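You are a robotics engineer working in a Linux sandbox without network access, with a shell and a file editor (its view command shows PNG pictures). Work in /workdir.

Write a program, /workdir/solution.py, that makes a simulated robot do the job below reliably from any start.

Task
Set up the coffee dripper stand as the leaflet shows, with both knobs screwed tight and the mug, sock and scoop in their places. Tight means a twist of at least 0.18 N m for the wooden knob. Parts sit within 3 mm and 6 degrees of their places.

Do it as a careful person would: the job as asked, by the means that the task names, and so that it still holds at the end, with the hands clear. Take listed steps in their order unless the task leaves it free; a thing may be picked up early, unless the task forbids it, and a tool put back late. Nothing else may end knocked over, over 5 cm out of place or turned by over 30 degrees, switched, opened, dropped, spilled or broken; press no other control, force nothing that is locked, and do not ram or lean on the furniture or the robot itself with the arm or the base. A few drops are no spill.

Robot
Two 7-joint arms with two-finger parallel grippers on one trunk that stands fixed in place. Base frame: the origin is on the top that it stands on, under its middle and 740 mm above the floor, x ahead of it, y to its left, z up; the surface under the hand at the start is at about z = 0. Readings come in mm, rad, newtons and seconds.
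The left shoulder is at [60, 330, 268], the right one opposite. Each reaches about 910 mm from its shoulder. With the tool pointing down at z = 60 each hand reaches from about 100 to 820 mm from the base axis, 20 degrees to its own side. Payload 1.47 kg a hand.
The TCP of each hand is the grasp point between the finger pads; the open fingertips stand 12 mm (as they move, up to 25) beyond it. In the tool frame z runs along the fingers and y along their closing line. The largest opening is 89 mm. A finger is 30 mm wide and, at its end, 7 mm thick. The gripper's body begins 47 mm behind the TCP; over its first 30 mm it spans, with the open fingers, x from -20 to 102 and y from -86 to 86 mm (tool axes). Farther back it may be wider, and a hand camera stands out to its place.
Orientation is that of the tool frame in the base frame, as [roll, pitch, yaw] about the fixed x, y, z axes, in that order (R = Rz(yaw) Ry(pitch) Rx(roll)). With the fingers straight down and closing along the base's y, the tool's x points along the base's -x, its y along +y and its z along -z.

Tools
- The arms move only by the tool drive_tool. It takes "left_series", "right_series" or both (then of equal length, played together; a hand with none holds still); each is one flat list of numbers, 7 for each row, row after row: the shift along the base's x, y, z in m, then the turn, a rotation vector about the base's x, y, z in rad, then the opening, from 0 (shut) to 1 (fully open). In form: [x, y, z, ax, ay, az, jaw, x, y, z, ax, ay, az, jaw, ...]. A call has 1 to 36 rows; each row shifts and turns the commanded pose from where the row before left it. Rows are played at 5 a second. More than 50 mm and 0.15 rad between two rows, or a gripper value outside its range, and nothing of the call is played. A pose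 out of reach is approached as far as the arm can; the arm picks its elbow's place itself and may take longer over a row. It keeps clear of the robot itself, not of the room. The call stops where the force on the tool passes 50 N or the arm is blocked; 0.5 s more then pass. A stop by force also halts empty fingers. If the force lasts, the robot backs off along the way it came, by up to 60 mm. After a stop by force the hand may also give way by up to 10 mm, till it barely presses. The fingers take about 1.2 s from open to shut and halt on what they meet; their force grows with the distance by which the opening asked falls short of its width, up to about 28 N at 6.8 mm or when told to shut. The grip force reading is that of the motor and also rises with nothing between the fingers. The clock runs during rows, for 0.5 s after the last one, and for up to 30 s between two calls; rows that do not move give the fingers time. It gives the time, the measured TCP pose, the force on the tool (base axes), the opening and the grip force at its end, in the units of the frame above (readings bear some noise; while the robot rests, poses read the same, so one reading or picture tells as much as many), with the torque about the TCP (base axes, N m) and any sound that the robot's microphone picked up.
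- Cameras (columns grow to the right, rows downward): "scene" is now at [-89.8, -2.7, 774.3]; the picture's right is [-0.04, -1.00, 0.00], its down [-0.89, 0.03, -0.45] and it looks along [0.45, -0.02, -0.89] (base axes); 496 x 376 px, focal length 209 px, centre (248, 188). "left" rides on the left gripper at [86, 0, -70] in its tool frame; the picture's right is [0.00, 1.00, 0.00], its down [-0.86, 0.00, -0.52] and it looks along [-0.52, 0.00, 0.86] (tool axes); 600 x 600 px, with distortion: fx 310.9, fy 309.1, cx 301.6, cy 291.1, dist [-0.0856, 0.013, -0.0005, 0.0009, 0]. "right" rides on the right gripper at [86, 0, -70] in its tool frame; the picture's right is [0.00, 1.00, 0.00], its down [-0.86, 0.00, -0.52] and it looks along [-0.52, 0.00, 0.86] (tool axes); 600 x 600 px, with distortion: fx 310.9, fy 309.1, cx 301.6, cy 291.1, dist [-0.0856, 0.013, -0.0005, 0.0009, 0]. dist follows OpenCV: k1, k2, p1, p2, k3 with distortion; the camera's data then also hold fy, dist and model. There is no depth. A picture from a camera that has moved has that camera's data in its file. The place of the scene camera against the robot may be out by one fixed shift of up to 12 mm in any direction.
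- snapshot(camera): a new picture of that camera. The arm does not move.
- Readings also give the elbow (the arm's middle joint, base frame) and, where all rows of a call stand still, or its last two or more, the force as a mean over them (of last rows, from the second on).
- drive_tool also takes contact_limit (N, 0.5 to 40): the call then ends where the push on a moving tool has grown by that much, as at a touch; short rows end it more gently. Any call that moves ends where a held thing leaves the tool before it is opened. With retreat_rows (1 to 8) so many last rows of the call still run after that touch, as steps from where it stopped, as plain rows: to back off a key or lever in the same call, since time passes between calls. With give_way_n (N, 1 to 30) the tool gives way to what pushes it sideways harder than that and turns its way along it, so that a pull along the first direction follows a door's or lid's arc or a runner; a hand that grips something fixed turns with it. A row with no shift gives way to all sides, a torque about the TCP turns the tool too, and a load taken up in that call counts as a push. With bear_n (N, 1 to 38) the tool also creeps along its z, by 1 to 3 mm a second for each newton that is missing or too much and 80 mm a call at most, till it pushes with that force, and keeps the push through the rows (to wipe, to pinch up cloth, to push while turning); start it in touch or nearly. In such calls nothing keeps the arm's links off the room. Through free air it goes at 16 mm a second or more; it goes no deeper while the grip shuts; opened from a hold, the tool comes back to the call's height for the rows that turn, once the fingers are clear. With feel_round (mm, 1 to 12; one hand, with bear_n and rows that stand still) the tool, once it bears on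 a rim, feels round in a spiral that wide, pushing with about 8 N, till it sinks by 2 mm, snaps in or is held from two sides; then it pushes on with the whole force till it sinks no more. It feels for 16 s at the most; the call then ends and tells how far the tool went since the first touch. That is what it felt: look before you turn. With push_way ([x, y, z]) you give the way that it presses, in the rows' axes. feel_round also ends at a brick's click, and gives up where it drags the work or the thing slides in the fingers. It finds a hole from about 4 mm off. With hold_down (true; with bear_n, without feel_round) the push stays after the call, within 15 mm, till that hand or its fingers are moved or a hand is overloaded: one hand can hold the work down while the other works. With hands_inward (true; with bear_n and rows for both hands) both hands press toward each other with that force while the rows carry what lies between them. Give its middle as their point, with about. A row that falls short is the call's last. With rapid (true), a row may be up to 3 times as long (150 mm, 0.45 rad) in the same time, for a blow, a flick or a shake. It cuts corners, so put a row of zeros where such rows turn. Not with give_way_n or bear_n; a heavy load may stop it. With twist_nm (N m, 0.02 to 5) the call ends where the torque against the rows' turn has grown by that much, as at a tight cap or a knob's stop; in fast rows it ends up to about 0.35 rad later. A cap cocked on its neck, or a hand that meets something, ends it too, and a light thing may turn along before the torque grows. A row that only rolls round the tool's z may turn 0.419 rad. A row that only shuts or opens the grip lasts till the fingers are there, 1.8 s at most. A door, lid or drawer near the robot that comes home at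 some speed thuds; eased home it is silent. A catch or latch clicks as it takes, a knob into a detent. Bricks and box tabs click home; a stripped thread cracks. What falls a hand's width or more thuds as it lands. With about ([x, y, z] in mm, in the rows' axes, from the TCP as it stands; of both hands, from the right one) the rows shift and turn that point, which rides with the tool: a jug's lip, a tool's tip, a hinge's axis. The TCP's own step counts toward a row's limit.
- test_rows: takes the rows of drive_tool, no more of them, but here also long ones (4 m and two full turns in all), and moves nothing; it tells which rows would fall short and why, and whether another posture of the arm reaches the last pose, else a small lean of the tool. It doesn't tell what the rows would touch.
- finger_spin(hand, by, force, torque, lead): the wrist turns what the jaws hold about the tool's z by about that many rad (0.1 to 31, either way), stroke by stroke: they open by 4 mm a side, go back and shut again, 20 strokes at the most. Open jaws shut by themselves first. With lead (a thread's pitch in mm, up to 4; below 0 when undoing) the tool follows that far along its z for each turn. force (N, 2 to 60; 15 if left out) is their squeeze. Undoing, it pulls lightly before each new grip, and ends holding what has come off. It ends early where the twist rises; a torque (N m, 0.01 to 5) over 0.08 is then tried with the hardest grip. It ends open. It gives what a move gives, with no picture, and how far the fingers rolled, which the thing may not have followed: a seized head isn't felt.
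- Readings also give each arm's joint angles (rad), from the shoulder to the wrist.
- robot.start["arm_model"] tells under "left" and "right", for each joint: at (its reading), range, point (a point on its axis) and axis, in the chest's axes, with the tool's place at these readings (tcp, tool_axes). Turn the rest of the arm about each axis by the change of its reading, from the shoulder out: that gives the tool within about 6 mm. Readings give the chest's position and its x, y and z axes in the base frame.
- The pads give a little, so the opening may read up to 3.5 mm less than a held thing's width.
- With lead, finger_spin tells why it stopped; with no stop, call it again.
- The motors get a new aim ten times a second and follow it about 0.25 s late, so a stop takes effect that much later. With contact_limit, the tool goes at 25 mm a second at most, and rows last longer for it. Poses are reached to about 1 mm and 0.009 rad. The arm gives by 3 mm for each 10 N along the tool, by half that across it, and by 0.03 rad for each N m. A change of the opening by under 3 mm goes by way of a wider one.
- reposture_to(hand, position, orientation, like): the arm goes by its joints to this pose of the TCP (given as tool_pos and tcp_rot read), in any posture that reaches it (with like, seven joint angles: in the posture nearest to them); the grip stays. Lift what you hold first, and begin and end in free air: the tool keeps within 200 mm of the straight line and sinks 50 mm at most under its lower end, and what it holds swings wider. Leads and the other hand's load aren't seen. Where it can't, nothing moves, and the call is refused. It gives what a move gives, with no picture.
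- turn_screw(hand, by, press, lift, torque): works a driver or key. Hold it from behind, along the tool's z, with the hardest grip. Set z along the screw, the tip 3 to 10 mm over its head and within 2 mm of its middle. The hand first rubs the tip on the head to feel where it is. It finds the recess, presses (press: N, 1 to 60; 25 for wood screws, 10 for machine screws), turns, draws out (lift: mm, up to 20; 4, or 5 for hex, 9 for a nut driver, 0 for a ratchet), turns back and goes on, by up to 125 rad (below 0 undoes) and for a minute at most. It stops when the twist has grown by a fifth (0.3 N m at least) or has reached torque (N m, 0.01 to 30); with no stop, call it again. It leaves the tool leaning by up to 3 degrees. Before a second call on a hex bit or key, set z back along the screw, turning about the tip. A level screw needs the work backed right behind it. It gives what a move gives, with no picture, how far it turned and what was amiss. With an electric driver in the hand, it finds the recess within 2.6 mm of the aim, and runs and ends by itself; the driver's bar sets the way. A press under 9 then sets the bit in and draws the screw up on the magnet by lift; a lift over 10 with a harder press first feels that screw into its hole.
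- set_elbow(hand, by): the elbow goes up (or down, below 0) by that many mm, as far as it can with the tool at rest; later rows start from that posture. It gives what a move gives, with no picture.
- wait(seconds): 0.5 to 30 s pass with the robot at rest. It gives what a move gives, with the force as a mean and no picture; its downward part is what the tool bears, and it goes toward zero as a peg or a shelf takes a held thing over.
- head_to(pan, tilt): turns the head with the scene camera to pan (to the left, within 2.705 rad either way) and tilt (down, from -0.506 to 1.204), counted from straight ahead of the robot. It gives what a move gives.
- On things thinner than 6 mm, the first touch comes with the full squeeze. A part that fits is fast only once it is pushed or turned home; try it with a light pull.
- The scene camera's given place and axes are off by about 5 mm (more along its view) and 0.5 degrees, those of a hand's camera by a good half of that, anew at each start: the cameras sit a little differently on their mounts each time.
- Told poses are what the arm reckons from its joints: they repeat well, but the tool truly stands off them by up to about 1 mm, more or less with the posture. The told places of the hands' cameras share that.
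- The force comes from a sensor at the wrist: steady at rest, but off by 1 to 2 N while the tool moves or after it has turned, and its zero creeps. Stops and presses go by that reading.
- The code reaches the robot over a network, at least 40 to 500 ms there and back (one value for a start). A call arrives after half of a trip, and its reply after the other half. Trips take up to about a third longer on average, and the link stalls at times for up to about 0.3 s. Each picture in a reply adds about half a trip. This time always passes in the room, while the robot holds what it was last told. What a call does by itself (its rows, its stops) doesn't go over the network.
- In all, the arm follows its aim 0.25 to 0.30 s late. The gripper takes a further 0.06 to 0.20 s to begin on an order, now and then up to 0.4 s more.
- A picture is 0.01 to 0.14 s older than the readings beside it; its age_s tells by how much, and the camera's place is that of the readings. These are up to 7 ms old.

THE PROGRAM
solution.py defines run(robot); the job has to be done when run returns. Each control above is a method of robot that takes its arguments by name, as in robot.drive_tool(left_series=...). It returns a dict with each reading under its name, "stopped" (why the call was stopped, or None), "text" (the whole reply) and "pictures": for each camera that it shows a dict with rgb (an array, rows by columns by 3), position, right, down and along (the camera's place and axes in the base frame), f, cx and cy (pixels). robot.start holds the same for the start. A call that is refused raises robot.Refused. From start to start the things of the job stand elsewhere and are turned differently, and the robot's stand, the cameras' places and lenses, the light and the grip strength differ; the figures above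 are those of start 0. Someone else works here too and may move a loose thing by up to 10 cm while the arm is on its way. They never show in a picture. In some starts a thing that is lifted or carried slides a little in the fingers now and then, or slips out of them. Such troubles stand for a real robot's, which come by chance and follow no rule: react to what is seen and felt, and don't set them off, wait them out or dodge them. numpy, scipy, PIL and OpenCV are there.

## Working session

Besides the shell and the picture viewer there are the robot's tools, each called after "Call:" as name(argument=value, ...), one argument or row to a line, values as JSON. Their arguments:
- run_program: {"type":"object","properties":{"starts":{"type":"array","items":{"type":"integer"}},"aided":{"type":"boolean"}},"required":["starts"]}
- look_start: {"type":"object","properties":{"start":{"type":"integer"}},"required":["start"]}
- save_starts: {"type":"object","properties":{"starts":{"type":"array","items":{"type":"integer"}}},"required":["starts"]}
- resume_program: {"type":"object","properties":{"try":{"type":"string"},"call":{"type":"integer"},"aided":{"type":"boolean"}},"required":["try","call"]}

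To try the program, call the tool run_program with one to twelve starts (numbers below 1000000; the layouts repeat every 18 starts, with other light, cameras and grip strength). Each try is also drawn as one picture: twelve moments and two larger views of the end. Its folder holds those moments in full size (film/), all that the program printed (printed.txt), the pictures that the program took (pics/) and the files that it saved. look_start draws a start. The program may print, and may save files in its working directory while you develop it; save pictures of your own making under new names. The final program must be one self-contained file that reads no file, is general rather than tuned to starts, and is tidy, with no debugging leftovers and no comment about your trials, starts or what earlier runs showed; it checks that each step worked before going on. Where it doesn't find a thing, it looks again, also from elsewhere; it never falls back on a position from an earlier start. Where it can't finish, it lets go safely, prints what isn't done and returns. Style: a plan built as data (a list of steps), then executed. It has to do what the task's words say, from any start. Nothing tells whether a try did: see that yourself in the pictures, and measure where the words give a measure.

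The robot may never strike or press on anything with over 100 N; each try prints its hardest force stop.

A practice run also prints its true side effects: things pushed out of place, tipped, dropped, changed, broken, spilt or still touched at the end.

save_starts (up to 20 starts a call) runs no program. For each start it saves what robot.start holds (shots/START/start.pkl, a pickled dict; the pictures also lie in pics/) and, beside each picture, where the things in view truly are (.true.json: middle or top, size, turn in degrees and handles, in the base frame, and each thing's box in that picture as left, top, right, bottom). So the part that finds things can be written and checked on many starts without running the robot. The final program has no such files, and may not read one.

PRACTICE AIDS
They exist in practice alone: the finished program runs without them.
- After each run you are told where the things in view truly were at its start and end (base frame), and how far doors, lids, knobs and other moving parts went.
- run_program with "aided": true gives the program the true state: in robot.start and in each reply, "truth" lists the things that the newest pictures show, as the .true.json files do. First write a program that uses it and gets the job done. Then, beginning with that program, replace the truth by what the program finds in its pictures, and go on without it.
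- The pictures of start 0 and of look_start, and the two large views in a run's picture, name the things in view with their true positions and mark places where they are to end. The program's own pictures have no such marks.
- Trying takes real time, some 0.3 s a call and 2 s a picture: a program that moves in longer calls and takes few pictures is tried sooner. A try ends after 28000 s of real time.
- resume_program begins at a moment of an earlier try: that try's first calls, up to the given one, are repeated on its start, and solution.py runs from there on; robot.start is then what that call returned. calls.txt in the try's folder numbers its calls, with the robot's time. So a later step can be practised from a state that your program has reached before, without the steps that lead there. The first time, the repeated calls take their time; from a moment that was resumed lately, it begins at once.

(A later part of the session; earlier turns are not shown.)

```bash
cd /workdir; cat dev/logged.py dev/r_full.py dev/r_base.py dev/viz.py dev/data.py
```

```text
import pickle, time, traceback, sys
np.set_printoptions(precision=2, suppress=True, linewidth=170)
LOG, BELIEF, CALLS = [], {}, [0]
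def belief(body):
    w = body.world
    return dict(table=w.table, mounts={k: v.copy() for k, v in EYES[0].mounts.items()} if EYES else None, jaw=dict(body.jaw),
                things={t.name: (t.pose, t.holder, t.in_tool, t.seat) for t in w.things})
EYES = []
_eyes_init = Eyes.__init__
def _init(self, body): _eyes_init(self, body); EYES[:] = [self]
Eyes.__init__ = _init
_call = Body.call
def _counted(self, control, **arguments):
    f, names = sys._getframe(1), []
    while f and len(names) < 12: names.append(f.f_code.co_name); f = f.f_back
    BELIEF[CALLS[0]] = dict(belief(self), next=(control, arguments), stack=names, state={k: v for k, v in self.readings.items() if k not in ("pictures", "arm_model", "truth")})
    CALLS[0] += 1
    reply = _call(self, control, **arguments)
    for line in reply["text"].split("\n"):
        if any(word in line for word in ("leant", "sound", "heard", "thud", "left the")): print("   !!", CALLS[0], control, line[:150])
    if control == "snapshot":
        camera = arguments["camera"]
        pic = dict(reply["pictures"][camera]); pic["rgb"] = cv2.imencode(".png", np.asarray(pic["rgb"]))[1]
        LOG.append(dict(BELIEF[CALLS[0] - 1], call=CALLS[0], cam=camera, pic=pic, truth=reply.get("truth"), tag=''))
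    return reply
Body.call = _counted
def save_log(): pickle.dump(LOG, open('log.pkl', 'wb')); pickle.dump(BELIEF, open('belief.pkl', 'wb'))
def show(w):
    print('  ', '; '.join('%s %s' % (t.name, None if t.pose is None else '%s %.0f %.0f' % (t.centre.round(), heading(t.pose[:3, 0]), tilt_of(t.pose))) for t in w.things))
def restore(robot, b, call=0):
    w = World(); w.table = b['table']; CALLS[0] = call
    for t in w.things: t.pose, t.holder, t.in_tool, t.seat = b['things'][t.name]
    robot.start = {**b['state'], **robot.start}
    body = Body(robot, w); eyes = Eyes(body); eyes.mounts.update(b['mounts'])
    body.jaw = b.get('jaw') or {h: 0.0 if w.load_of(h) else w.opening[h] / FULL_OPENING for h in HANDS}
    return w, body, eyes
TRACE = open('trace.txt', 'w'); WK = []
def tr(*a): print('%4d %4.0f' % (CALLS[0], WK[0].body.readings['clock']), *a, file=TRACE, flush=True)
def spy(cls, name, before=None, after=None):
    old = getattr(cls, name)
    def new(self, *a, **k):
        if before: before(self, *a, **k)
        t = time.process_time()
        try: r = old(self, *a, **k)
        except Trouble as e:
            if name in ('advance', 'calibrate', 'review'): tr('  TROUBLE', e)
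            raise
        if after: after(self, r, time.process_time() - t, *a, **k)
        return r
    setattr(cls, name, new)
def stepof(thing): return next((s for s in PLAN if s.part == thing.name), None)
def mis(thing):
    try: return np.round(WK[0].misfit(stepof(thing)), 1)
    except Exception: return ''
KIND = {'dripper base': BASE, 'dripper post': POST, 'dripper top': TOP, 'enamel mug': MUG, 'cotton coffee sock': SOCK, 'coffee scoop': SCOOP, 'wooden knob': KNOB}
def truth_of(thing):
    items = [t for l in LOG[-3:][::-1] for t in l['truth'] or [] if KIND.get(t['name']) is thing.shape]
    if not items or thing.pose is None: return ''
    t = min(items, key=lambda t: round(norm(np.array(t['centre']) - thing.centre) / 15))
    return 'belief %s %.0f/%.0f true %s %.0f/%.0f' % (thing.centre.round(1), heading(thing.pose[:3, 0]), tilt_of(thing.pose), t['centre'], t['yaw'], t['tilt'])
def sup(s): return '%.2f/%d' % (s.share, s.count)
spy(Worker, '__init__', after=lambda s, r, t, *a: WK.append(s))
spy(Worker, 'advance', before=lambda s, st: tr('==', st.title))
spy(Worker, 'review', before=lambda s: tr('== review'))
spy(Worker, 'next_leg', after=lambda s, r, t, st, th: tr('  leg', th.name, r and (r.hand, r.end.final, round(r.cost, 1)), 'cpu %.0f' % t))
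spy(Worker, 'check', after=lambda s, r, t, st, v: tr('  checked', st.part, st in s.done, mis(s.world[st.part])))
spy(Eyes, 'measure_on_stand', after=lambda s, r, t, th, v, *a: tr('   on stand', th.name, len(v), sup(r), mis(th), truth_of(th)))
spy(Eyes, 'measure_loose', after=lambda s, r, t, th, v, *a: tr('   loose', th.name, len(v), sup(r), truth_of(th)))
spy(Eyes, 'is_still_at', after=lambda s, r, t, th, p, *a: tr('   still', th.name, r, np.round(gap(th.pose, p), 1), truth_of(th)))
spy(Eyes, 'find_again', before=lambda s, th, *a: tr('   FIND AGAIN', th.name))
spy(Hands, 'lower', after=lambda s, r, t, st, h, tool: tr('   lower', r, difference(tool, s.world.tool[h])[:3].round(1)))
spy(Hands, 'grip', after=lambda s, r, t, th, h, g: th.seat is None and tr('   grip', h, s.world.opening[h], g.width))
spy(Hands, 'turn_in_seat', before=lambda s, th, a: tr('   turn', th.name, round(a)))
spy(Body, 'roll', after=lambda s, r, t, h, a, p, **f: f and tr('    roll %.0f pace %.0f' % (a, p), f, r, 'o', s.world.opening[h], 'T', s.readings[h + '_torque'][2], 'yaw %.0f' % heading(s.world.tool[h][:3, 0])))
spy(Body, 'travel', after=lambda s, r, t, o: t > 6 and tr('   slow travel', r, 'cpu %.0f' % t))
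def verdict():
    """Errors against the true base, from the newest truth."""
    seen = {}
    for l in LOG[-12:]:
        for t in l['truth'] or []: seen[t['name'], round(t['centre'][0] / 40), round(t['centre'][1] / 40)] = t
    bases = [t for t in seen.values() if t['name'] == 'dripper base']
    if not bases: return
    B = on_table(*bases[-1]['centre'][:2], bases[-1]['yaw']); out = []
    for st in PLAN:
        th = WK[0].world[st.part]; c = apply(B @ st.seat, th.shape.centre)
        items = [t for t in seen.values() if KIND.get(t['name']) is th.shape]
        if not items: out.append(st.part + ' ?'); continue
        t = min(items, key=lambda t: norm(t['centre'] - c))
        out.append('%s %s t%.0f' % (st.part, np.int_(np.round(t['centre'] - c)), t['tilt']) + (' y%.0f' % wrap(t['yaw'] - heading((B @ st.seat)[:3, 0])) if st.askew else ''))
    print('VERDICT', '; '.join(out)); tr('VERDICT', '; '.join(out))
real_run = run
def run(robot):
    try: real_run(robot)
    except Exception: traceback.print_exc()
    print('cpu %.0f pics %d' % (time.process_time(), len(LOG))); verdict(); save_log()
def run(robot):
    wk = Worker(robot); w, body, eyes, hs = wk.world, wk.body, wk.eyes, wk.hands
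    def rd(tag, hand):
        r = body.readings
        t = body.call('snapshot', camera=hand).get('truth') or []
        print(tag, np.array(r[hand + '_tool_pos']), 'yaw %.1f' % np.degrees(r[hand + '_tcp_rot'][2]), 'F', r[hand + '_force'], 'T', r[hand + '_torque'], 'o', r[hand + '_opening'], *['%s %s %.0f %.0f' % (x['name'][-4:], np.int_(x['centre']), x['yaw'], x['tilt']) for x in t if 'base' in x['name']])
    try:
        wk.get_bearings(); show(w); base = w['base']
        BASE.grasps = [g for g in pinches((0, 48.4, 22), -Z, Y, 3.4, (0,), 33.2, 50) + pinches((0, -43.4, 22), -Z, Y, 3.4, (0,), 43.2, 60)]
        BASE.balls = np.array([(0, 0, 11, 11.0)]); P = Planner(w, base); P.grasps = BASE.grasps; pl = Place(base.pose, lift=25)
        opts = [(s.strain, h, i) for h in HANDS for i, g in enumerate(BASE.grasps) for s in itertools.islice(P.stances(h, g, pl), 1)]
        print(opts); _, hand, i = min(opts); g = BASE.grasps[i]
        hs.take_stance(base, hand, g, pl); body.set_opening(hand, g.opening)
        tool = base.pose @ g.pose
        body.glide(hand, raised(tool, 12)); body.settle(hand, raised(tool, 12)); rd('above', hand)
        print(body.glide(hand, raised(tool, -4), step=4, contact_limit=3)); print(difference(tool, w.tool[hand])); rd('touch', hand)
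        body.glide(hand, raised(w.tool[hand], tip_reach(g.width) - tip_reach(g.opening) + 0.4)); body.set_opening(hand, 0); rd('shut', hand)
        away = unit(np.r_[base.centre[:2] - w['leaflet'].centre[:2], 0])
        body.glide(hand, shift(*away * 25) @ w.tool[hand], step=6); c = base.centre + away * 25; rd('shifted', hand)
        for k in range(3):
            body.swing(hand, c, -25, 4); rd('turned', hand)
        body.glide(hand, shift(60, 0, 0) @ w.tool[hand], step=6); rd('shifted', hand)
        body.set_opening(hand, g.opening); body.glide(hand, raised(w.tool[hand], 60)); rd('end', hand)
    except Exception:
        traceback.print_exc()
    save_log()
import numpy as np,cv2,pickle
def project(pic,P):
    d=np.asarray(P,float)-pic['position']; z=d@pic['along']; x=d@pic['right']/z; y=d@pic['down']/z
    r2=x*x+y*y
    if 'dist' in pic:
        k1,k2,p1,p2,k3=pic['dist']; k=1+r2*(k1+r2*(k2+r2*k3))
        x,y=x*k+2*p1*x*y+p2*(r2+2*x*x),y*k+p1*(r2+2*y*y)+2*p2*x*y
    uv=np.stack([pic['f']*x+pic['cx'],pic.get('fy',pic['f'])*y+pic['cy']],-1)
    uv[(z<=1)|(r2>4)]=-1e4
    return uv
def ortho(pic,o,ex,ey,xr,yr,s,grid=0,col=(0,255,255)):
    xs=np.arange(xr[0],xr[1],1/s); ys=np.arange(yr[1],yr[0],-1/s)
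    X,Y=np.meshgrid(xs,ys); P=np.array(o,float)+X[...,None]*np.array(ex)+Y[...,None]*np.array(ey)
    uv=project(pic,P).astype(np.float32)
    im=cv2.remap(pic['rgb'],uv[...,0],uv[...,1],cv2.INTER_CUBIC)
    if grid:
        ov=im.copy()
        for x in np.arange(np.ceil(xr[0]/grid)*grid,xr[1],grid):
            c=int(round((x-xr[0])*s)); cv2.line(ov,(c,0),(c,im.shape[0]),col,1)
        for y in np.arange(np.ceil(yr[0]/grid)*grid,yr[1],grid):
            c=int(round((yr[1]-y)*s)); cv2.line(ov,(0,c),(im.shape[1],c),col,1)
        im=cv2.addWeighted(im,.72,ov,.28,0)
        for x in np.arange(np.ceil(xr[0]/grid)*grid,xr[1],grid):
            cv2.putText(im,'%d'%x,(int((x-xr[0])*s)+1,10),0,.33,(255,255,0))
        for y in np.arange(np.ceil(yr[0]/grid)*grid,yr[1],grid):
            cv2.putText(im,'%d'%y,(0,int((yr[1]-y)*s)-1),0,.33,(255,255,0))
    return im
def tile(ims,cols,out='/workdir/pics/m.png'):
    h=max(i.shape[0] for i in ims);w=max(i.shape[1] for i in ims);rows=(len(ims)+cols-1)//cols
    M=np.zeros((rows*h,cols*w,3),np.uint8)
    for k,i in enumerate(ims): M[k//cols*h:k//cols*h+i.shape[0],k%cols*w:k%cols*w+i.shape[1]]=i
    cv2.imwrite(out,M[...,::-1])
def load(r):
    L=pickle.load(open(f'/workdir/runs/{r}/log.pkl','rb'))
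    for l in L:
        if np.ndim(l['pic']['rgb'])<3: l['pic']['rgb']=cv2.imdecode(l['pic']['rgb'],cv2.IMREAD_COLOR)
    return L
def beliefs(r): return pickle.load(open(f'/workdir/runs/{r}/belief.pkl','rb'))
import sys,glob,json; sys.path.insert(0,'/workdir/dev')
from viz import *
from lib import *
np.set_printoptions(precision=2,suppress=True,linewidth=170)
def truths(layout):
    T={}
    items=[t for c in ['scene','left','right'] for t in json.load(open(f'/workdir/shots/{layout}/pics/000_{c}.true.json'))['things']]
    for f in glob.glob('/workdir/runs/0[01][09]_start*/log.pkl'):
        if int(f.split('start')[1].split('/')[0])%18==layout and f.split('/')[3][:3] in('009','010'):
            for l in pickle.load(open(f,'rb')): items+=l['truth'] or []
    for t in items: T[(t['name'],round(t['centre'][0]/8),round(t['centre'][1]/8))]=t
    out=[]
    for t in T.values():
        if not any(o['name']==t['name'] and norm(np.subtract(o['centre'],t['centre']))<5 for o in out): out.append(t)
    return out
if __name__=='__main__':
    A={l:truths(l) for l in range(18)}
    pickle.dump(A,open('/workdir/dev/truth.pkl','wb'))
    for l in A: print(l,len(A[l]),[(t['name'],t['centre'],t['yaw']) for t in A[l] if t['name'] in('leaflet','clay beaker','scoop block')])
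TRUTH=pickle.load(open('/workdir/dev/truth.pkl','rb'))
class FakeRobot:
    def __init__(s,st): s.start=st
def world_at(state,w=None):
    w=w or World(); Body(FakeRobot(state),w); return w
def mounts(): return {c:np.zeros(6) for c in ('scene','left','right')}
def views_of(run,sel=None,M=None):
    M=M or mounts(); out=[]
    for i,l in enumerate(load(run)):
        if sel and not sel(i,l): continue
        out.append(View(l['cam'],l['pic'],world_at(l['state']),M[l['cam']]))
    return out
PANS=sorted([f.split('/')[3] for f in glob.glob('/workdir/runs/009_*/log.pkl')+glob.glob('/workdir/runs/010_*/log.pkl')])
def layout(r): return int(r.split('start')[1])%18
NAMES={'dripper base':BASE,'dripper post':POST,'dripper top':TOP,'enamel mug':MUG,'cotton coffee sock':SOCK,'coffee scoop':SCOOP,'wooden knob':KNOB,'scoop block':BLOCK,'leaflet':LEAFLET,'clay beaker':BEAKER}
def true_poses(t):
    """candidate poses for a truth entry"""
    s=NAMES[t['name']]; c=np.array(t['centre']); yaw=t['yaw']; tilt=t['tilt']
    if s is POST and tilt>45: Rs=[turn(2,yaw)@turn(0,-90)]
    elif s is SCOOP and tilt>45: Rs=[turn(2,yaw)@turn(0,tilt)]
    elif s is SOCK and tilt>45:
        Rs=[turn(2,yaw-heading(r[:3,0]))@r for r in s.rests[:2]]
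    else: Rs=[turn(2,yaw)]
    cen=s.centre if s is not LEAFLET else np.array([0,0,133.])
    return [make_pose(c-R[:3,:3]@cen,R[:3,:3]) for R in Rs]
def true_world(truth,table=None):
    w=World(); w.table=table
    for t in truth:
        s=NAMES[t['name']]; th=next((x for x in w.things if x.shape is s and x.pose is None),None)
        if th: th.pose=true_poses(t)[0]
    return w
def overlay(w,v,things,size=400,zoom=None,at=None,reach=3):
    pts=[];
    for th in things:
        l,o,c=outline(w,v,th); pts.append(v.project(apply(v.pose_of(th),l)))
    allp=np.concatenate(pts)
    if not len(allp): return np.zeros((size,size,3),np.uint8)
    lo,hi=allp.min(0)-10,allp.max(0)+10; c=(lo+hi)/2 if at is None else v.project(np.array(at,float)); k=zoom or size/max(hi-lo)
    A=np.array([[k,0,size/2-k*c[0]],[0,k,size/2-k*c[1]]])
    g=np.clip(v.rgb*min(3,110/np.median(v.rgb)),0,255).astype(np.uint8)
    im=cv2.warpAffine(g,A,(size,size),flags=cv2.INTER_CUBIC)
    for p in allp: cv2.circle(im,tuple(((A@np.r_[p,1])*16).astype(int)),12,(0,255,0),-1,cv2.LINE_AA,4)
    return im
def logged_world(l):
    w=World(); w.table=l.get('table')
    for t in w.things:
        if 'things' in l: t.pose,t.holder,t.in_tool,t.seat=l['things'][t.name]
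    return world_at(l['state'],w)
def logged_views(L,idx,M=None,table=None):
    M=M or mounts(); out=[]
    for i in idx:
        w=logged_world(L[i])
        if table is not None: w.table=table
        out.append(View(L[i]['cam'],L[i]['pic'],w,M[L[i]['cam']]))
    return out
class Mock:
    class Refused(Exception): pass
    def __init__(s,state,verbose=False):
        s.q={h:np.array(state[h+'_joint angles']) for h in HANDS}; s.o={h:state[h+'_opening'] for h in HANDS}; s.v=verbose; s.hops=[]; s.clock=0.; s.width={h:0. for h in HANDS}
        s.start=s.reply()
    def reply(s):
        r={'stopped':None,'text':'','clock':s.clock}
        for h in HANDS:
            P=tool_pose(h,s.q[h]); r[h+'_tool_pos']=P[:3,3].tolist(); r[h+'_tcp_rot']=roll_pitch_yaw(P); r[h+'_joint angles']=s.q[h].tolist(); r[h+'_opening']=s.o[h]; r[h+'_force']=[0,0,0]; r[h+'_torque']=[0,0,0]
        return r
    def reposture_to(s,hand,position,orientation,like):
        if s.v: print('   hop',hand,s.q[hand],'->',np.array(like),np.round(position))
        s.hops.append((hand,s.q[hand],np.array(like),s.q[OTHER[hand]])); s.clock+=1.2+np.abs(s.q[hand]-like).max(); s.q[hand]=np.array(like); return s.reply()
    def drive_tool(s,**k):
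        for h in HANDS:
            if h+'_series' in k:
                rows=np.reshape(k[h+'_series'],(-1,7)); P=tool_pose(h,s.q[h]); Ps=[]
                for r in rows: P=make_pose(P[:3,3]+r[:3]*1000,Rotation.from_rotvec(r[3:6]).as_matrix()@P[:3,:3]); Ps.append(P)
                q=follow(h,s.q[h],Ps+[P])
                assert q is not None,'cannot follow'
                s.q[h]=q[-1]; s.o[h]=max(rows[-1,6]*FULL_OPENING,s.width[h]); s.clock+=.2*len(rows)+.8
        return s.reply()
    def head_to(s,**k): return s.reply()
def draw(w,eye,at,size=520,f=520,extra=()):
    """painter's render of the belief"""
    eye=np.array(eye,float); z=unit(np.array(at,float)-eye); x=unit(np.cross(z,Z if abs(z[2])<.98 else X)); y=np.cross(z,x)
    def pr(P): d=P-eye; return np.c_[d@x,d@y]/np.maximum(d@z,1)[:,None]*f+size/2
    im=np.full((size,size,3),235,np.uint8); items=[]
    col={'red wood':(170,80,30),'light wood':(215,170,110),'brass':(220,200,0),'clay':(160,90,80),'cloth':(225,215,170),'blue':(40,80,200),'paper':(250,250,220)}
    cv2.fillPoly(im,[pr(apply(w.table,square(1,0)*np.r_[TABLE_HALF,0])).astype(np.int32)],(150,150,150))
    for t in w.located(): items+=[(apply(t.pose,s.corners),col[c]) for s,c in zip(t.shape.solids,t.shape.colours)]
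    for P,s in robot_bodies(w,'x'): items.append((apply(P,s.corners),(250,250,255) if np.allclose(P,np.eye(4)) else (70,70,80)))
    items+=list(extra)
    for P,c in sorted(items,key=lambda i:-norm(i[0].mean(0)-eye)):
        if ((P-eye)@z).min()<20: continue
        h=cv2.convexHull(pr(P).astype(np.int32)); cv2.fillPoly(im,[h],c); cv2.polylines(im,[h],True,(0,0,0),1)
    return im
```

```bash
cd /workdir; cat dev/mock.py; ls dev; ls runs/017_start118; wc runs/017_start118/trace.txt
```

```text
from data import *
import lib,time,sys,os,traceback,warnings; warnings.simplefilter('ignore')
TAB=pickle.load(open('/workdir/dev/tables.pkl','rb'))
def setup(lay,run=None,verbose=False):
    r=run or [p for p in PANS if layout(p)==lay][0]; L=load(r)
    w=true_world(TRUTH[lay],TAB[r])
    EXTRA={12:{'leaflet':(-133,404,84)},14:{'leaflet':(-339,182,146)},15:{'leaflet':(-249,14,136),'block':(0,396,135),'knob B':(98,438,0)},5:{'beaker':(-12,-142,0)}}
    for n,p in EXTRA.get(lay,{}).items(): w[n].pose=on_table(*p)
    s=w['sock']
    if tilt_of(s.pose)<10 and w['beaker'].pose is None and s.pose[2,3]>85: w['beaker'].pose=on_table(*s.pose[:2,3])
    if tilt_of(s.pose)>45:
        V=views_of(r,lambda i,l:i in(1,2,5,6)); ev=Evidence(w,V,s); t=[t for t in TRUTH[lay] if NAMES[t['name']] is SOCK][0]
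        P=[raised(p,-apply(p,SOCK.corners)[:,2].min()) for p in true_poses(t)]; s.pose=P[np.argmax(ev.score(np.array(P)))]
    for t in w.located():
        if t.shape is not LEAFLET and not(t.shape is SOCK): t.pose=raised(t.pose,-apply(t.pose,t.shape.corners)[:,2].min())
    if w.table[:3,1]@w['leaflet'].pose[:3,1]<0: w.table=w.table@turn(2,180)
    m=Mock(L[0]['state'],verbose); wk=Worker(m); wk.world=w; wk.body=body=Body(m,w); wk.eyes=eyes=Eyes(body); wk.hands=hs=Hands(body,eyes)
    class V:
        def __init__(s,h): s.eye=(w.tool[h]@CAMERA_IN_TOOL)[:3,3]; s.camera=h; m.pics.append((h,s.eye))
    m.pics=[]; eyes.picture=V; eyes.is_gone=lambda t,v:False
    lib.fit=lambda w,v,s,*a,**k:{t:Support(1,100) for t in s}
    lib.best_fit=lambda *a,**k:Support(1,100)
    og=hs.grip
    def grip(t,h,g): m.width[h]=g.width; m.held=t; og(t,h,g)
    hs.grip=grip; so=body.set_opening
    def set_opening(h,o):
        if o>0: m.width[h]=0
        so(h,o)
    body.set_opening=set_opening
    def lower(step,h,tool): body.glide(h,raised(tool,6 if step.twist else 0)); return True
    hs.lower=lower; ro=body.roll
    def roll(h,a,p,**f):
        if f and m.held.seat[2,3]-TOP_LEVEL<0.01: return True
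        return ro(h,a,p,**f)
    body.roll=roll
    m.legs=[]; ca=hs.pick; ts=hs.turn_in_seat; sd=hs.screw_down
    hs.pick=lambda t,leg:(m.legs.append(leg.hand[0]),ca(t,leg))
    hs.turn_in_seat=lambda t,a:(m.legs.append('(%.0f)'%a),ts(t,a))
    hs.screw_down=lambda *a:(m.legs.append('s'),sd(*a))
    m.ims=[]
    if os.environ.get('DBG'):
        def init(self,*a):
            Exception.__init__(self,*a)
            if len(m.ims)<int(os.environ['DBG']):
                sys.stderr.write(str(a)+' '+' > '.join(f.name for f in traceback.extract_stack()[1:-1])+'\n'); c=w['base'].centre; m.ims+=[draw(w,c+(0,0,1300),c,400,400),draw(w,c+(900,-300,600),c,400,400)]
                pickle.dump((w,m.q),open(f'/tmp/fail{lay}.pkl','wb'))
        Trouble.__init__=init
    return w,m,body,eyes,wk
if __name__=='__main__':
    import io,contextlib; IM=[]
    for lay in map(int,sys.argv[1:]):
        w,m,body,eyes,wk=setup(lay); t0=time.time(); out=[]
        missing=[t.name for t in w.things if t.pose is None]
        try:
            eyes.calibrate()
            for _,steps in itertools.groupby(PLAN,key=lambda s:s.stage):
                t=time.time(); steps=[s for s in steps if w[s.part].pose is not None]
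                for st in wk.easiest_order(steps):
                    b=io.StringIO(); n=len(m.hops); m.legs.clear()
                    try:
                        with contextlib.redirect_stdout(b): wk.carry_out(st)
                    finally:
                        tr=[l.split(': ',1)[1][:-14] for l in b.getvalue().split('\n') if l.startswith(st.title)]
                        out.append(f"{st.part}:{''.join(m.legs)}/{len(m.hops)-n}h/{time.time()-t:.0f}s"+(str(len(tr))+str(sorted(set(tr))) if tr else '')); t=time.time()
            if not missing: wk.review()
            wk.stand_back()
        except (Trouble,AssertionError) as e: out.append('FAIL '+str(e)+' '+'>'.join(f.name for f in traceback.extract_tb(e.__traceback__)))
        print(lay,missing or '',' '.join(out),'| sim %.0f cpu %.0f'%(m.clock,time.time()-t0),flush=True); IM+=m.ims
    if IM: tile(IM,4)
__pycache__
data.py
diag.py
ex.py
feas.py
kin.py
lib.py
logged.py
mock.py
ovl.py
plan_view.py
r_base.py
r_full.py
r_screw.py
r_survey.py
t.py
t2.py
tables.pkl
truth.pkl
viz.py
belief.pkl
calls.txt
film
film.png
log.pkl
pics
printed.txt
solution.py
trace.txt
  266  3789 21254 runs/017_start118/trace.txt
```

```bash
cd /workdir; cat runs/017_start118/trace.txt | cut -c1-170
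```

```text
  18   33    loose base 5 0.95/768 belief [383.1 -11.9  11.2] -14/0 true [384.0, -11.0, 11.0] -14/0
  18   33    loose top 5 0.90/700 belief [516.1 299.    7. ] 44/0 true [514.0, 297.0, 7.0] -136/0
  18   33    loose post A 5 0.91/405 belief [195.9 -20.3  10. ] 89/90 true [196.0, -19.0, 10.0] 49/90
  18   33    loose post B 5 0.97/354 belief [ 208.4 -142.2   10. ] -140/90 true [212.0, -143.0, 10.0] 44/90
  18   33    loose mug 5 0.90/146 belief [ 212.6 -240.1   33. ] -56/0 true [217.0, -238.0, 33.0] -56/0
  18   33    loose beaker 5 0.85/80 
  18   33    loose sock 5 0.97/103 belief [ -44.1 -162.2   19. ] -133/71 true [-40.0, -162.0, 15.0] -132/72
  18   33    loose block 5 0.98/211 
  18   33    loose scoop 5 0.81/225 belief [590.2 167.1   9.1] 91/86 true [587.0, 166.0, 9.0] 91/86
  18   33    loose knob A 5 0.69/124 belief [520.7  59.9  12.5] -0/0 true [520.0, 59.0, 13.0] 106/0
  18   33    loose knob B 5 0.84/88 belief [799.5 255.   12.5] 0/0 true [796.0, 253.0, 13.0] -40/0
  34   91    loose base 6 0.93/1958 belief [382.2 -10.8  11.6] -14/0 true [384.0, -11.0, 11.0] -14/0
  34   91 == mug into the recess
  36   98    loose mug 1 0.90/147 belief [ 216.2 -239.3   33.1] -56/0 true [217.0, -238.0, 33.0] -56/0
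  36   98   leg mug ('left', True, np.float64(3.8)) cpu 0
  44  119    still mug True [2.6 0.4] belief [ 217.6 -237.3   33.2] -56/0 true [217.0, -238.0, 33.0] -56/0
  48  124    still mug True [0.5 2.8] belief [ 217.6 -237.9   33.3] -59/0 true [217.0, -238.0, 33.0] -56/0
  49  126    grip left 57.0 57
  62  183    slow travel right cpu 35
  64  183    on stand mug 3 0.77/541 [ 2.3 25.5  1.5  3.5] belief [377.  -16.5  77.2] -129/2 true [376.0, -16.0, 76.0] -129/0
  71  194    lower True [-0.4  0.7  0.6]
  73  194    on stand mug 2 0.74/318 [ 1.3  0.9  1.  -1.2] belief [376.7 -14.1  52.1] -134/1 true [377.0, -14.0, 51.0] -133/0
  77  199    on stand mug 2 0.82/381 [ 0.1  0.8  0.7 -0.5] belief [377.2 -15.1  52.3] -133/1 true [377.0, -15.0, 51.0] -133/0
  77  199   checked mug True [ 0.  -0.   0.  -0.5]
  79  204    loose post A 1 0.99/231 belief [196.4 -20.1  10.2] -6/90 true [196.0, -19.0, 10.0] 49/90
  81  208    loose post B 1 0.98/247 belief [ 211.6 -142.9   10.2] -83/90 true [212.0, -143.0, 10.0] 44/90
  81  208   leg post A ('left', True, np.float64(4.5)) cpu 0
  81  208   leg post B ('left', True, np.float64(4.6)) cpu 0
  81  208   leg post B ('left', True, np.float64(4.2)) cpu 0
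  81  208   leg post A ('left', True, np.float64(5.0)) cpu 0
  81  208   leg post A ('left', True, np.float64(5.0)) cpu 0
  81  208   leg post B ('left', True, np.float64(4.2)) cpu 0
  81  208   leg post B ('left', True, np.float64(4.6)) cpu 0
  81  208   leg post A ('left', True, np.float64(4.5)) cpu 0
  81  208 == left post into its socket
  83  214    loose post A 1 0.99/230 belief [196.6 -20.1  10.2] 6/90 true [196.0, -19.0, 10.0] 49/90
  83  214   leg post A ('left', True, np.float64(4.5)) cpu 0
  87  224    still post A True [2.4 0.1] belief [196.5 -17.8  10.3] 61/90 true [196.0, -19.0, 10.0] 49/90
  92  230    still post A True [0.1 0.1] belief [196.6 -17.8  10.5] 102/90 true [196.0, -19.0, 10.0] 49/90
  93  233    grip left 20.0 20
 106  263    on stand post A 3 0.90/563 [ 1.1 44.9  0.3 89.6] belief [319.7   9.8 163.7] 76/0 true [320.0, 10.0, 163.0] -14/0
 124  288    lower True [-1.  -0.8  0. ]
 126  288    on stand post A 2 0.79/352 [ 3.6  0.6  0.2 90.7] belief [319.6   8.2 119.2] 77/1 true [320.0, 10.0, 118.0] -14/0
 127  292   TROUBLE the post A did not go in
 127  292 == left post into its socket
 127  292   leg post A ('left', True, np.float64(6.7)) cpu 0
 138  315    on stand post A 3 0.86/606 [  2.7  43.3   0.8 -89.3] belief [319.5  10.  162.2] -103/1 true [320.0, 9.0, 160.0] 165/1
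 160  346    lower True [-0.2 -0.6  1. ]
 162  346    on stand post A 2 0.88/361 [  0.6   1.3   0.4 -88.6] belief [319.9  10.  119.7] -102/1 true [320.0, 10.0, 118.0] 165/0
 166  351    on stand post A 2 0.96/491 [  0.6   0.4   0.5 -89.1] belief [319.2  10.1 119.3] -103/0 true [319.0, 10.0, 118.0] 165/0
 166  351   checked post A True [  0.    0.    0.  -89.1]
 166  351 == right post into its socket
 168  357    loose post B 1 0.99/246 belief [ 211.3 -143.5   10.2] -113/90 true [212.0, -143.0, 10.0] 44/90
 168  357   leg post B ('left', True, np.float64(4.6)) cpu 0
 174  369    still post B True [2.4 0.1] belief [ 212.1 -141.4   10.3] 163/90 true [212.0, -143.0, 10.0] 44/90
 181  378    still post B True [0.2 0.1] belief [ 212.3 -141.2   10.4] 149/90 true [212.0, -143.0, 10.0] 44/90
 182  380    grip left 20.0 20
 193  401    on stand post B 3 0.91/499 [  1.6  44.3   0.7 -87.5] belief [450.  -24.3 163.3] -101/1 true [451.0, -24.0, 162.0] 166/1
 201  415    lower True [ 0.5 -0.7 -0.2]
 203  415    on stand post B 2 0.84/345 [  0.4  -0.4   0.6 -90.7] belief [450.4 -22.6 119.2] -104/0 true [451.0, -23.0, 118.0] 164/1
 207  421    on stand post B 2 0.93/430 [  0.2  -0.5   0.5 -90.4] belief [450.6 -21.6 119.5] -104/0 true [451.0, -22.0, 118.0] 164/0
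 207  421   checked post B True [  0.    0.    0.  -90.4]
 207  421 == top over the studs
 209  426    loose top 1 0.88/359 belief [513.3 297.5   7.1] 44/0 true [514.0, 297.0, 7.0] -136/0
 209  426   leg top ('left', True, np.float64(4.0)) cpu 0
 212  430    still top True [0.8 0.1] belief [512.7 297.8   7.1] 44/0 true [514.0, 297.0, 7.0] -136/0
 219  439    still top True [0.5 0.1] belief [513.  298.1   7.1] 44/0 true [514.0, 297.0, 7.0] -136/0
 220  441    grip left 18.5 20.6
 229  456    on stand top 3 0.69/713 [  1.1  46.4   1.  179.9] belief [384.3  -7.1 261.4] 166/1 true [384.0, -7.0, 260.0] -13/1
 236  469    lower True [ 0.5 -0.7  0.1]
 238  469    on stand top 2 0.70/407 [  0.7   0.    0.7 179.2] belief [385.1  -7.4 214.8] 166/1 true [385.0, -7.0, 214.0] -14/1
 242  474    on stand top 2 0.71/495 [   2.     0.7    0.7 -179.6] belief [384.8  -8.6 215.3] 167/1 true [385.0, -7.0, 214.0] -14/0
 242  474   checked top True [   0.     0.     0.  -179.6]
 245  480    loose knob A 1 0.64/84 belief [519.5  59.4  12.2] -0/0 true [520.0, 59.0, 13.0] 106/0
 247  482    loose knob B 1 0.76/83 belief [797.  252.7  12.5] 0/0 true [796.0, 253.0, 13.0] -40/0
 247  482   leg knob A ('left', True, np.float64(4.2)) cpu 0
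 247  482   leg knob B ('left', True, np.float64(5.1)) cpu 0
 247  482   leg knob B ('left', True, np.float64(5.1)) cpu 0
 247  482   leg knob A ('left', True, np.float64(4.2)) cpu 0
 247  482   leg knob A ('left', True, np.float64(4.2)) cpu 0
 247  482   leg knob B ('left', True, np.float64(5.1)) cpu 0
 247  482   leg knob B ('left', True, np.float64(5.1)) cpu 0
 247  482   leg knob A ('left', True, np.float64(4.2)) cpu 0
 247  482 == left knob screwed tight
 249  487    loose knob A 1 0.68/84 belief [519.7  59.4  12.2] 0/0 true [520.0, 59.0, 13.0] 106/0
 249  487   leg knob A ('left', True, np.float64(4.2)) cpu 0
 253  494    still knob A True [1.6 0. ] belief [520.9  60.5  12.3] -0/0 true [520.0, 59.0, 13.0] 106/0
 257  499    still knob A True [1. 0.] belief [521.2  61.5  12.5] -0/0 true [520.0, 59.0, 13.0] 106/0
 258  501    grip left 26.6 27.5
 269  531    slow travel right cpu 9
 271  531    on stand knob A 3 0.82/120 [ 3.4 26.2  1.5  0.1] belief [317.6   6.7 259.8] -14/2 true [317.0, 8.0, 260.0] 92/1
 278  543    lower True [-0.2 -0.9  5.8]
 280  543    on stand knob A 2 0.88/85 [1.2 7.  0.3 0.1] belief [319.1   9.7 240.4] -14/0 true [318.0, 9.0, 240.0] 93/0
 285  552    on stand knob A 2 0.70/97 [  0.5   4.6   0.8 -60. ] belief [318.8   9.8 239. ] -74/0 true [319.0, 10.0, 239.0] 33/0
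 285  552   checked knob A False [  0.    4.6   0.  -60. ]
 285  552 == left knob screwed tight
 290  562    on stand knob A 1 0.60/60 [  0.7   4.5   1.1 -59.9] belief [319.    9.9 239.4] -74/1 true [319.0, 10.0, 239.0] 33/0
 290  562    still knob A True [0.8 1.1] belief [319.    9.9 239.4] -74/1 true [319.0, 10.0, 239.0] 33/0
 297  571    on stand knob A 1 0.69/105 [  2.2   6.4   1.  -59.9] belief [321.1  10.3 240.9] -74/1 true [319.0, 10.0, 239.0] 33/0
 297  571    still knob A True [2.8 0.7] belief [321.1  10.3 240.9] -74/1 true [319.0, 10.0, 239.0] 33/0
 299  578     roll -200 pace 20 {'twist_nm': 0.1} False o 27.4 T 0.0 yaw 177
 307  594     roll -200 pace 20 {'twist_nm': 0.1} False o 28.1 T 0.0 yaw 176
 313  607     roll -200 pace 20 {'twist_nm': 0.1} False o 27.8 T 0.01 yaw 177
 317  616     roll -200 pace 20 {'twist_nm': 0.1} False o 28.1 T 0.01 yaw 177
 323  629     roll -200 pace 20 {'twist_nm': 0.1} False o 28.1 T 0.02 yaw 176
 331  644     roll -200 pace 20 {'twist_nm': 0.1} False o 27.8 T 0.01 yaw 176
 339  659     roll -200 pace 20 {'twist_nm': 0.1} False o 27.8 T 0.01 yaw 177
 347  678     roll -200 pace 8 {'twist_nm': 0.1} False o 28.1 T 0.01 yaw 177
 355  695     roll -200 pace 8 {'twist_nm': 0.1} False o 28.1 T 0.01 yaw 177
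 363  713     roll -200 pace 8 {'twist_nm': 0.1} False o 27.8 T 0.02 yaw 177
 371  728     roll -200 pace 8 {'twist_nm': 0.1} True o 28.1 T -0.03 yaw -78
 375  739     roll -30 pace 2 {'twist_nm': 0.3} False o 28.1 T 0.13 yaw -14
 381  747     roll -200 pace 8 {'twist_nm': 0.1} True o 27.4 T -0.1 yaw 13
 389  760     roll -30 pace 2 {'twist_nm': 0.28} True o 26.6 T 0.14 yaw 3
 390  766     roll -30 pace 2 {'twist_nm': 0.28} False o 27.8 T 0.03 yaw -27
 396  774     roll -200 pace 8 {'twist_nm': 0.1} True o 27.8 T -0.09 yaw 13
 401  784     roll -30 pace 2 {'twist_nm': 0.26} True o 27.4 T 0.1 yaw -0
 402  786     roll -30 pace 2 {'twist_nm': 0.26} True o 27.4 T 0.17 yaw -5
 403  791     roll -30 pace 2 {'twist_nm': 0.26} False o 27.4 T 0.13 yaw -35
 411  802     roll -200 pace 8 {'twist_nm': 0.1} True o 27.8 T -0.03 yaw 13
 419  816     roll -30 pace 2 {'twist_nm': 0.24} True o 27.4 T 0.11 yaw -1
 420  818     roll -30 pace 2 {'twist_nm': 0.24} True o 27.4 T 0.19 yaw -6
 421  823     roll -30 pace 2 {'twist_nm': 0.24} False o 27.4 T 0.15 yaw -36
 427  831     roll -200 pace 8 {'twist_nm': 0.1} True o 27.8 T -0.02 yaw 13
 435  845     roll -30 pace 2 {'twist_nm': 0.22} True o 27.4 T 0.04 yaw -2
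 436  846     roll -30 pace 2 {'twist_nm': 0.22} True o 26.6 T 0.02 yaw -3
 437  847     roll -30 pace 2 {'twist_nm': 0.22} True o 27.4 T 0.03 yaw -5
 442  852    on stand knob A 2 0.59/46 [  2.3   0.4   1.4 -59.9] belief [321.2  10.4 235.3] -74/1 true [319.0, 10.0, 233.0] 72/0
 442  852   checked knob A True [  0.    0.4   0.  -59.9]
 442  852 == right knob screwed tight
 444  858    loose knob B 1 0.70/83 belief [796.8 253.4  12.5] -0/0 true [796.0, 253.0, 13.0] -40/0
 444  858   leg knob B ('left', True, np.float64(4.9)) cpu 0
 447  862    still knob B True [0.4 0. ] belief [796.4 253.2  12.5] 0/0 true [796.0, 253.0, 13.0] -40/0
 453  870    still knob B True [0.9 0. ] belief [796.7 252.4  12.5] -0/0 true [796.0, 253.0, 13.0] -40/0
 454  872    grip left 27.4 27.5
 459  898    slow travel right cpu 14
 464  905    on stand knob B 3 0.84/74 [  0.8  22.8   2.2 -59.8] belief [452.2 -22.1 256.6] -73/2 true [453.0, -22.0, 257.0] -118/2
 471  917    lower True [0.6 0.2 5.2]
 473  917    on stand knob B 2 1.00/5 [  0.7   5.4   0.5 -59.9] belief [452.  -21.9 239.2] -73/1 true [453.0, -22.0, 240.0] -118/0
 478  924    on stand knob B 2 0.68/31 [  0.5   5.4   0.3 -92.3] belief [450.5 -21.5 238.8] -106/0 true [452.0, -22.0, 239.0] -150/0
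 478  924   checked knob B False [  0.    5.4   0.  -92.3]
 478  924 == right knob screwed tight
 483  936    on stand knob B 1 0.50/42 [  0.8   5.4   0.4 -92. ] belief [451.9 -22.4 238.9] -106/1 true [452.0, -22.0, 239.0] -150/0
 483  936    still knob B True [1.1 0.6] belief [451.9 -22.4 238.9] -106/1 true [452.0, -22.0, 239.0] -150/0
 486  940    on stand knob B 1 0.80/64 [  1.1   5.9   1.  -92. ] belief [452.8 -22.1 239.6] -106/1 true [452.0, -22.0, 239.0] -150/0
 486  940    still knob B True [1.3 1.3] belief [452.8 -22.1 239.6] -106/1 true [452.0, -22.0, 239.0] -150/0
 488  947     roll -200 pace 20 {'twist_nm': 0.1} False o 26.6 T 0.01 yaw -156
 495  961     roll -200 pace 20 {'twist_nm': 0.1} False o 27.8 T 0.03 yaw -156
 499  971     roll -200 pace 20 {'twist_nm': 0.1} False o 27.8 T 0.02 yaw -155
 507  986     roll -200 pace 20 {'twist_nm': 0.1} False o 27.4 T 0.01 yaw -156
 512  998     roll -200 pace 20 {'twist_nm': 0.1} False o 28.1 T 0.01 yaw -156
 520 1014     roll -200 pace 20 {'twist_nm': 0.1} False o 27.8 T -0.01 yaw -156
 528 1030     roll -200 pace 20 {'twist_nm': 0.1} False o 28.1 T 0.0 yaw -155
 534 1047     roll -200 pace 8 {'twist_nm': 0.1} False o 27.8 T 0.0 yaw -156
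 542 1067     roll -200 pace 8 {'twist_nm': 0.1} False o 27.8 T 0.0 yaw -156
 550 1086     roll -200 pace 8 {'twist_nm': 0.1} False o 27.4 T 0.02 yaw -156
 556 1100     roll -200 pace 8 {'twist_nm': 0.1} True o 27.8 T -0.09 yaw -84
 561 1113     roll -30 pace 2 {'twist_nm': 0.3} True o 27.8 T 0.04 yaw 24
 562 1115     roll -30 pace 2 {'twist_nm': 0.3} True o 27.8 T -0.09 yaw 21
 563 1116     roll -30 pace 2 {'twist_nm': 0.3} True o 27.8 T -0.08 yaw 21
 572 1126    on stand knob B 2 0.42/38 [  1.5   0.    1.  -92. ] belief [452.6 -22.6 233.9] -106/1 true [451.0, -22.0, 233.0] -137/0
 576 1134    on stand knob B 2 0.59/49 [  0.4  -0.5   0.7 -92. ] belief [451.3 -22.6 232.7] -106/1 true [451.0, -22.0, 233.0] -137/0
 576 1134   checked knob B True [  0.   0.   0. -92.]
 576 1134 == sock into the top
 581 1148    loose sock 1 0.93/197 belief [ -38.5 -162.    19.4] -128/73 true [-40.0, -162.0, 15.0] -132/72
 581 1148   leg sock ('right', True, np.float64(5.4)) cpu 0
 586 1158    still sock True [4.5 2.2] belief [ -39.4 -163.6   16.6] -130/73 true [-40.0, -162.0, 15.0] -132/72
 591 1165    still sock True [0.5 0.8] belief [ -39.4 -163.9   15.7] -131/73 true [-40.0, -162.0, 15.0] -132/72
 592 1167    grip right 14.1 14
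 609 1200    on stand sock 3 0.80/593 [  0.9 100.    1.2  -1.5] belief [377.9 -36.4 289.4] -15/0 true [378.0, -36.0, 289.0] -14/1
 616 1216    lower True [ 0.2 -0.1  0.5]
 618 1216    on stand sock 2 0.90/343 [0.4 0.2 1.1 0.4] belief [378.3 -34.  189. ] -13/1 true [379.0, -34.0, 189.0] -13/1
 622 1221    on stand sock 2 0.95/404 [ 0.4 -0.7  1.3  0.7] belief [378.4 -35.3 189. ] -13/0 true [379.0, -35.0, 189.0] -13/0
 622 1221   checked sock True [0.  0.  0.  0.7]
 622 1221 == scoop into its hole
 624 1227    loose scoop 1 0.99/130 belief [586.1 165.2  10.8] 91/87 true [587.0, 166.0, 9.0] 91/86
 624 1227   leg scoop ('left', True, np.float64(9.7)) cpu 2
 627 1234    still scoop True [1.2 3.6] belief [587.1 165.   10.7] 91/86 true [587.0, 166.0, 9.0] 91/86
 631 1239    still scoop True [1.7 1.4] belief [585.8 165.1   8.8] 91/87 true [587.0, 166.0, 9.0] 91/86
 632 1241    grip left 34.0 34
 649 1278    on stand scoop 3 0.89/320 [  2.2  46.2   2.8 150.6] belief [438.4 -69.5 105.8] 137/2 true [439.0, -69.0, 105.0] 136/2
 656 1291    lower True [0.1 0.2 2.2]
 658 1291    on stand scoop 2 0.94/181 [  0.9   2.2   0.8 149.7] belief [439.  -69.   61.4] 136/1 true [439.0, -69.0, 62.0] 135/0
 662 1296    on stand scoop 2 0.97/213 [  1.    1.7   0.6 149.1] belief [439.  -68.5  61.4] 135/0 true [439.0, -68.0, 62.0] 135/0
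 662 1296   checked scoop False [  0.    0.    0.  149.1]
 662 1296 == scoop into its hole
 662 1296    turn scoop -149
 666 1313    slow travel left cpu 7
 670 1319    on stand scoop 1 0.90/101 [  0.9   0.3   0.4 147.5] belief [439.2 -68.6  61.1] 134/1 true [439.0, -68.0, 62.0] 135/0
 670 1319    still scoop True [1.7 1.8] belief [439.2 -68.6  61.1] 134/1 true [439.0, -68.0, 62.0] 135/0
 677 1328    on stand scoop 1 0.95/94 [  1.3   1.1   0.6 146.5] belief [438.8 -69.   62.3] 133/0 true [439.0, -68.0, 62.0] 135/0
 677 1328    still scoop True [1.5 0.9] belief [438.8 -69.   62.3] 133/0 true [439.0, -68.0, 62.0] 135/0
 683 1338    on stand scoop 2 0.94/143 [ 0.3  1.5  0.7 44.4] belief [440.  -70.2  62.2] 30/0 true [440.0, -70.0, 62.0] 28/0
 683 1338   checked scoop False [ 0.   0.   0.  44.4]
 683 1338 == scoop into its hole
 683 1338    turn scoop -44
 687 1346    on stand scoop 1 0.94/135 [ 2.2  0.8  2.4 39.8] belief [440.1 -70.5  61.3] 26/3 true [440.0, -70.0, 62.0] 28/0
 687 1346    still scoop True [3.1 4.8] belief [440.1 -70.5  61.3] 26/3 true [440.0, -70.0, 62.0] 28/0
 694 1356    on stand scoop 1 0.93/135 [ 3.5 -1.4  2.1 38.5] belief [438.9 -66.4  59.6] 25/2 true [440.0, -70.0, 62.0] 28/0
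 694 1356    still scoop False [5.1 1.5] belief [438.9 -66.4  59.6] 25/2 true [440.0, -70.0, 62.0] 28/0
 695 1359   TROUBLE the scoop is not where it was
 695 1359 == scoop into its hole
 695 1359    turn scoop -38
 698 1363    on stand scoop 1 0.93/130 [ 6.8  2.   0.6 38.4] belief [438.6 -64.3  63.1] 25/1 true [440.0, -70.0, 62.0] 28/0
 698 1363    still scoop True [5.  1.5] belief [438.6 -64.3  63.1] 25/1 true [440.0, -70.0, 62.0] 28/0
 704 1371    on stand scoop 1 0.95/150 [ 6.7  2.   0.1 38.9] belief [438.6 -64.9  63.3] 25/0 true [440.0, -70.0, 62.0] 28/0
 704 1371    still scoop True [0.3 0.9] belief [438.6 -64.9  63.3] 25/0 true [440.0, -70.0, 62.0] 28/0
 710 1379    on stand scoop 2 0.79/29 [8.8 1.9 2.6 1.2] belief [436.2 -64.3  63.3] -13/2 true [436.0, -70.0, 62.0] -9/4
 715 1390    on stand scoop 2 0.81/167 [1.3 1.1 4.7 4.6] belief [434.7 -69.3  61.5] -9/4 true [436.0, -70.0, 62.0] -9/4
 715 1390   checked scoop False [ 0.  -0.   0.   4.6]
 715 1390 == scoop into its hole
 715 1390    turn scoop -5
 720 1402    on stand scoop 1 0.93/91 [1.4 0.5 2.6 2.4] belief [436.9 -68.8  60.9] -11/2 true [436.0, -70.0, 62.0] -9/4
 720 1402    still scoop True [0.7 3.3] belief [436.9 -68.8  60.9] -11/2 true [436.0, -70.0, 62.0] -9/4
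 727 1412    on stand scoop 1 0.79/146 [1.5 2.2 4.9 5.2] belief [436.7 -69.7  62.7] -9/5 true [436.0, -70.0, 62.0] -9/4
 727 1412    still scoop True [3.  3.8] belief [436.7 -69.7  62.7] -9/5 true [436.0, -70.0, 62.0] -9/4
 733 1418    on stand scoop 2 0.87/128 [2.  2.2 5.2 0.1] belief [436.2 -67.7  62.8] -14/5 true [436.0, -68.0, 62.0] -14/5
 738 1432    on stand scoop 2 0.93/161 [2.4 1.6 5.4 0.4] belief [435.6 -67.4  61.8] -13/5 true [436.0, -68.0, 62.0] -14/5
 738 1432   TROUBLE the scoop does not sit well
 738 1432 == scoop into its hole
 740 1437    loose scoop 1 0.86/80 belief [431.8 -65.9  60.9] -14/3 true [436.0, -68.0, 62.0] -14/5
 740 1437   leg scoop ('right', True, np.float64(5.2)) cpu 2
 746 1455    still scoop False [10.7  5.3] belief [435.4 -70.1  62.3] -13/5 true [436.0, -68.0, 62.0] -14/5
 746 1455   TROUBLE the scoop is not where it was
 746 1455 == scoop into its hole
 748 1460    loose scoop 1 1.00/66 belief [435.2 -68.8  61.4] -14/5 true [436.0, -68.0, 62.0] -14/5
 748 1460   leg scoop ('right', True, np.float64(5.0)) cpu 2
 750 1465    still scoop True [3.5 2.1] belief [435.7 -70.2  62.1] -13/6 true [436.0, -68.0, 62.0] -14/5
 754 1470    still scoop True [2.1 2.1] belief [435.6 -69.9  62.6] -14/5 true [436.0, -68.0, 62.0] -14/5
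 755 1472    grip right 10.0 10
 764 1489    on stand scoop 3 0.87/299 [ 2.4 46.9  1.5  0.3] belief [438.1 -68.2 106.3] -14/1 true [439.0, -67.0, 105.0] -14/1
 800 1541    lower False [-0.1 -2.2 21.1]
 801 1542   TROUBLE the scoop did not go in
 801 1542 == scoop into its hole
 801 1542   leg scoop ('right', True, np.float64(6.6)) cpu 2
 809 1559    on stand scoop 3 0.91/302 [ 3.2 45.   0.1  0.6] belief [438.  -70.7 104.7] -14/1 true [438.0, -70.0, 104.0] -14/1
 845 1609    lower False [-0.4 -1.  22.2]
 846 1611   TROUBLE the scoop did not go in
 846 1611 == scoop into its hole
 846 1611   leg scoop ('right', True, np.float64(7.0)) cpu 2
 855 1630    on stand scoop 3 0.66/345 [ 2.4 44.8  0.3 28.7] belief [436.3 -73.6 104.5] 13/1 true [437.0, -73.0, 104.0] 4/1
 891 1681    lower False [ 0.2 -1.2 22.3]
 892 1682   TROUBLE the scoop did not go in
 892 1682 == scoop into its hole
 892 1682   leg scoop ('right', True, np.float64(8.2)) cpu 2
 902 1703    on stand scoop 3 0.89/324 [  2.7  44.9   0.8 -38.3] belief [435.5 -75.2 104.5] -54/1 true [436.0, -75.0, 104.0] -55/1
 902 1703   TROUBLE the scoop has shifted in the fingers
 902 1703 == scoop into its hole
 902 1703   leg scoop ('right', True, np.float64(8.0)) cpu 2
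 912 1730    on stand scoop 3 0.88/314 [  0.8  44.7   0.2 -31.1] belief [432.8 -75.8 104.6] -47/1 true [433.0, -75.0, 104.0] -47/1
 948 1779    lower False [ 0.4 -0.7 22.1]
 949 1781   TROUBLE the scoop did not go in
 949 1781 == scoop into its hole
 949 1781   leg scoop ('right', True, np.float64(7.8)) cpu 2
 957 1796    on stand scoop 3 0.87/314 [ 1.7 44.6  0.1 45.4] belief [432.5 -76.5 104.6] 28/1 true [433.0, -76.0, 103.0] 28/1
 964 1810    lower False [ 0.2  0.3 -3.6]
 965 1812   TROUBLE the scoop did not go in
 965 1812 == scoop into its hole
 965 1812   leg scoop ('right', True, np.float64(9.3)) cpu 2
 976 1834    on stand scoop 3 0.17/299 [  1.3  44.4   0.4 -60.1] belief [431.5 -76.9 104.2] -77/1 true [434.0, -74.0, 125.0] -78/3
 976 1834    on stand scoop 3 0.82/329 [  1.7  65.5   3.8 -60.8] belief [433.8 -74.5 125.1] -78/3 true [434.0, -74.0, 125.0] -78/3
 976 1834   TROUBLE the scoop has shifted in the fingers
 976 1834 == scoop into its hole
 976 1834   leg scoop None cpu 5
 979 1873   TROUBLE no way was found to carry the scoop
 983 1887 VERDICT mug [0 0 0] t0 y0; post A [0 0 0] t0; post B [0 0 0] t0; top [1 0 0] t0; knob A [0 0 0] t0; knob B [0 0 0] t0; sock [ 1 -1  0] t0 y1; scoop [ 1  3 66] t
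```

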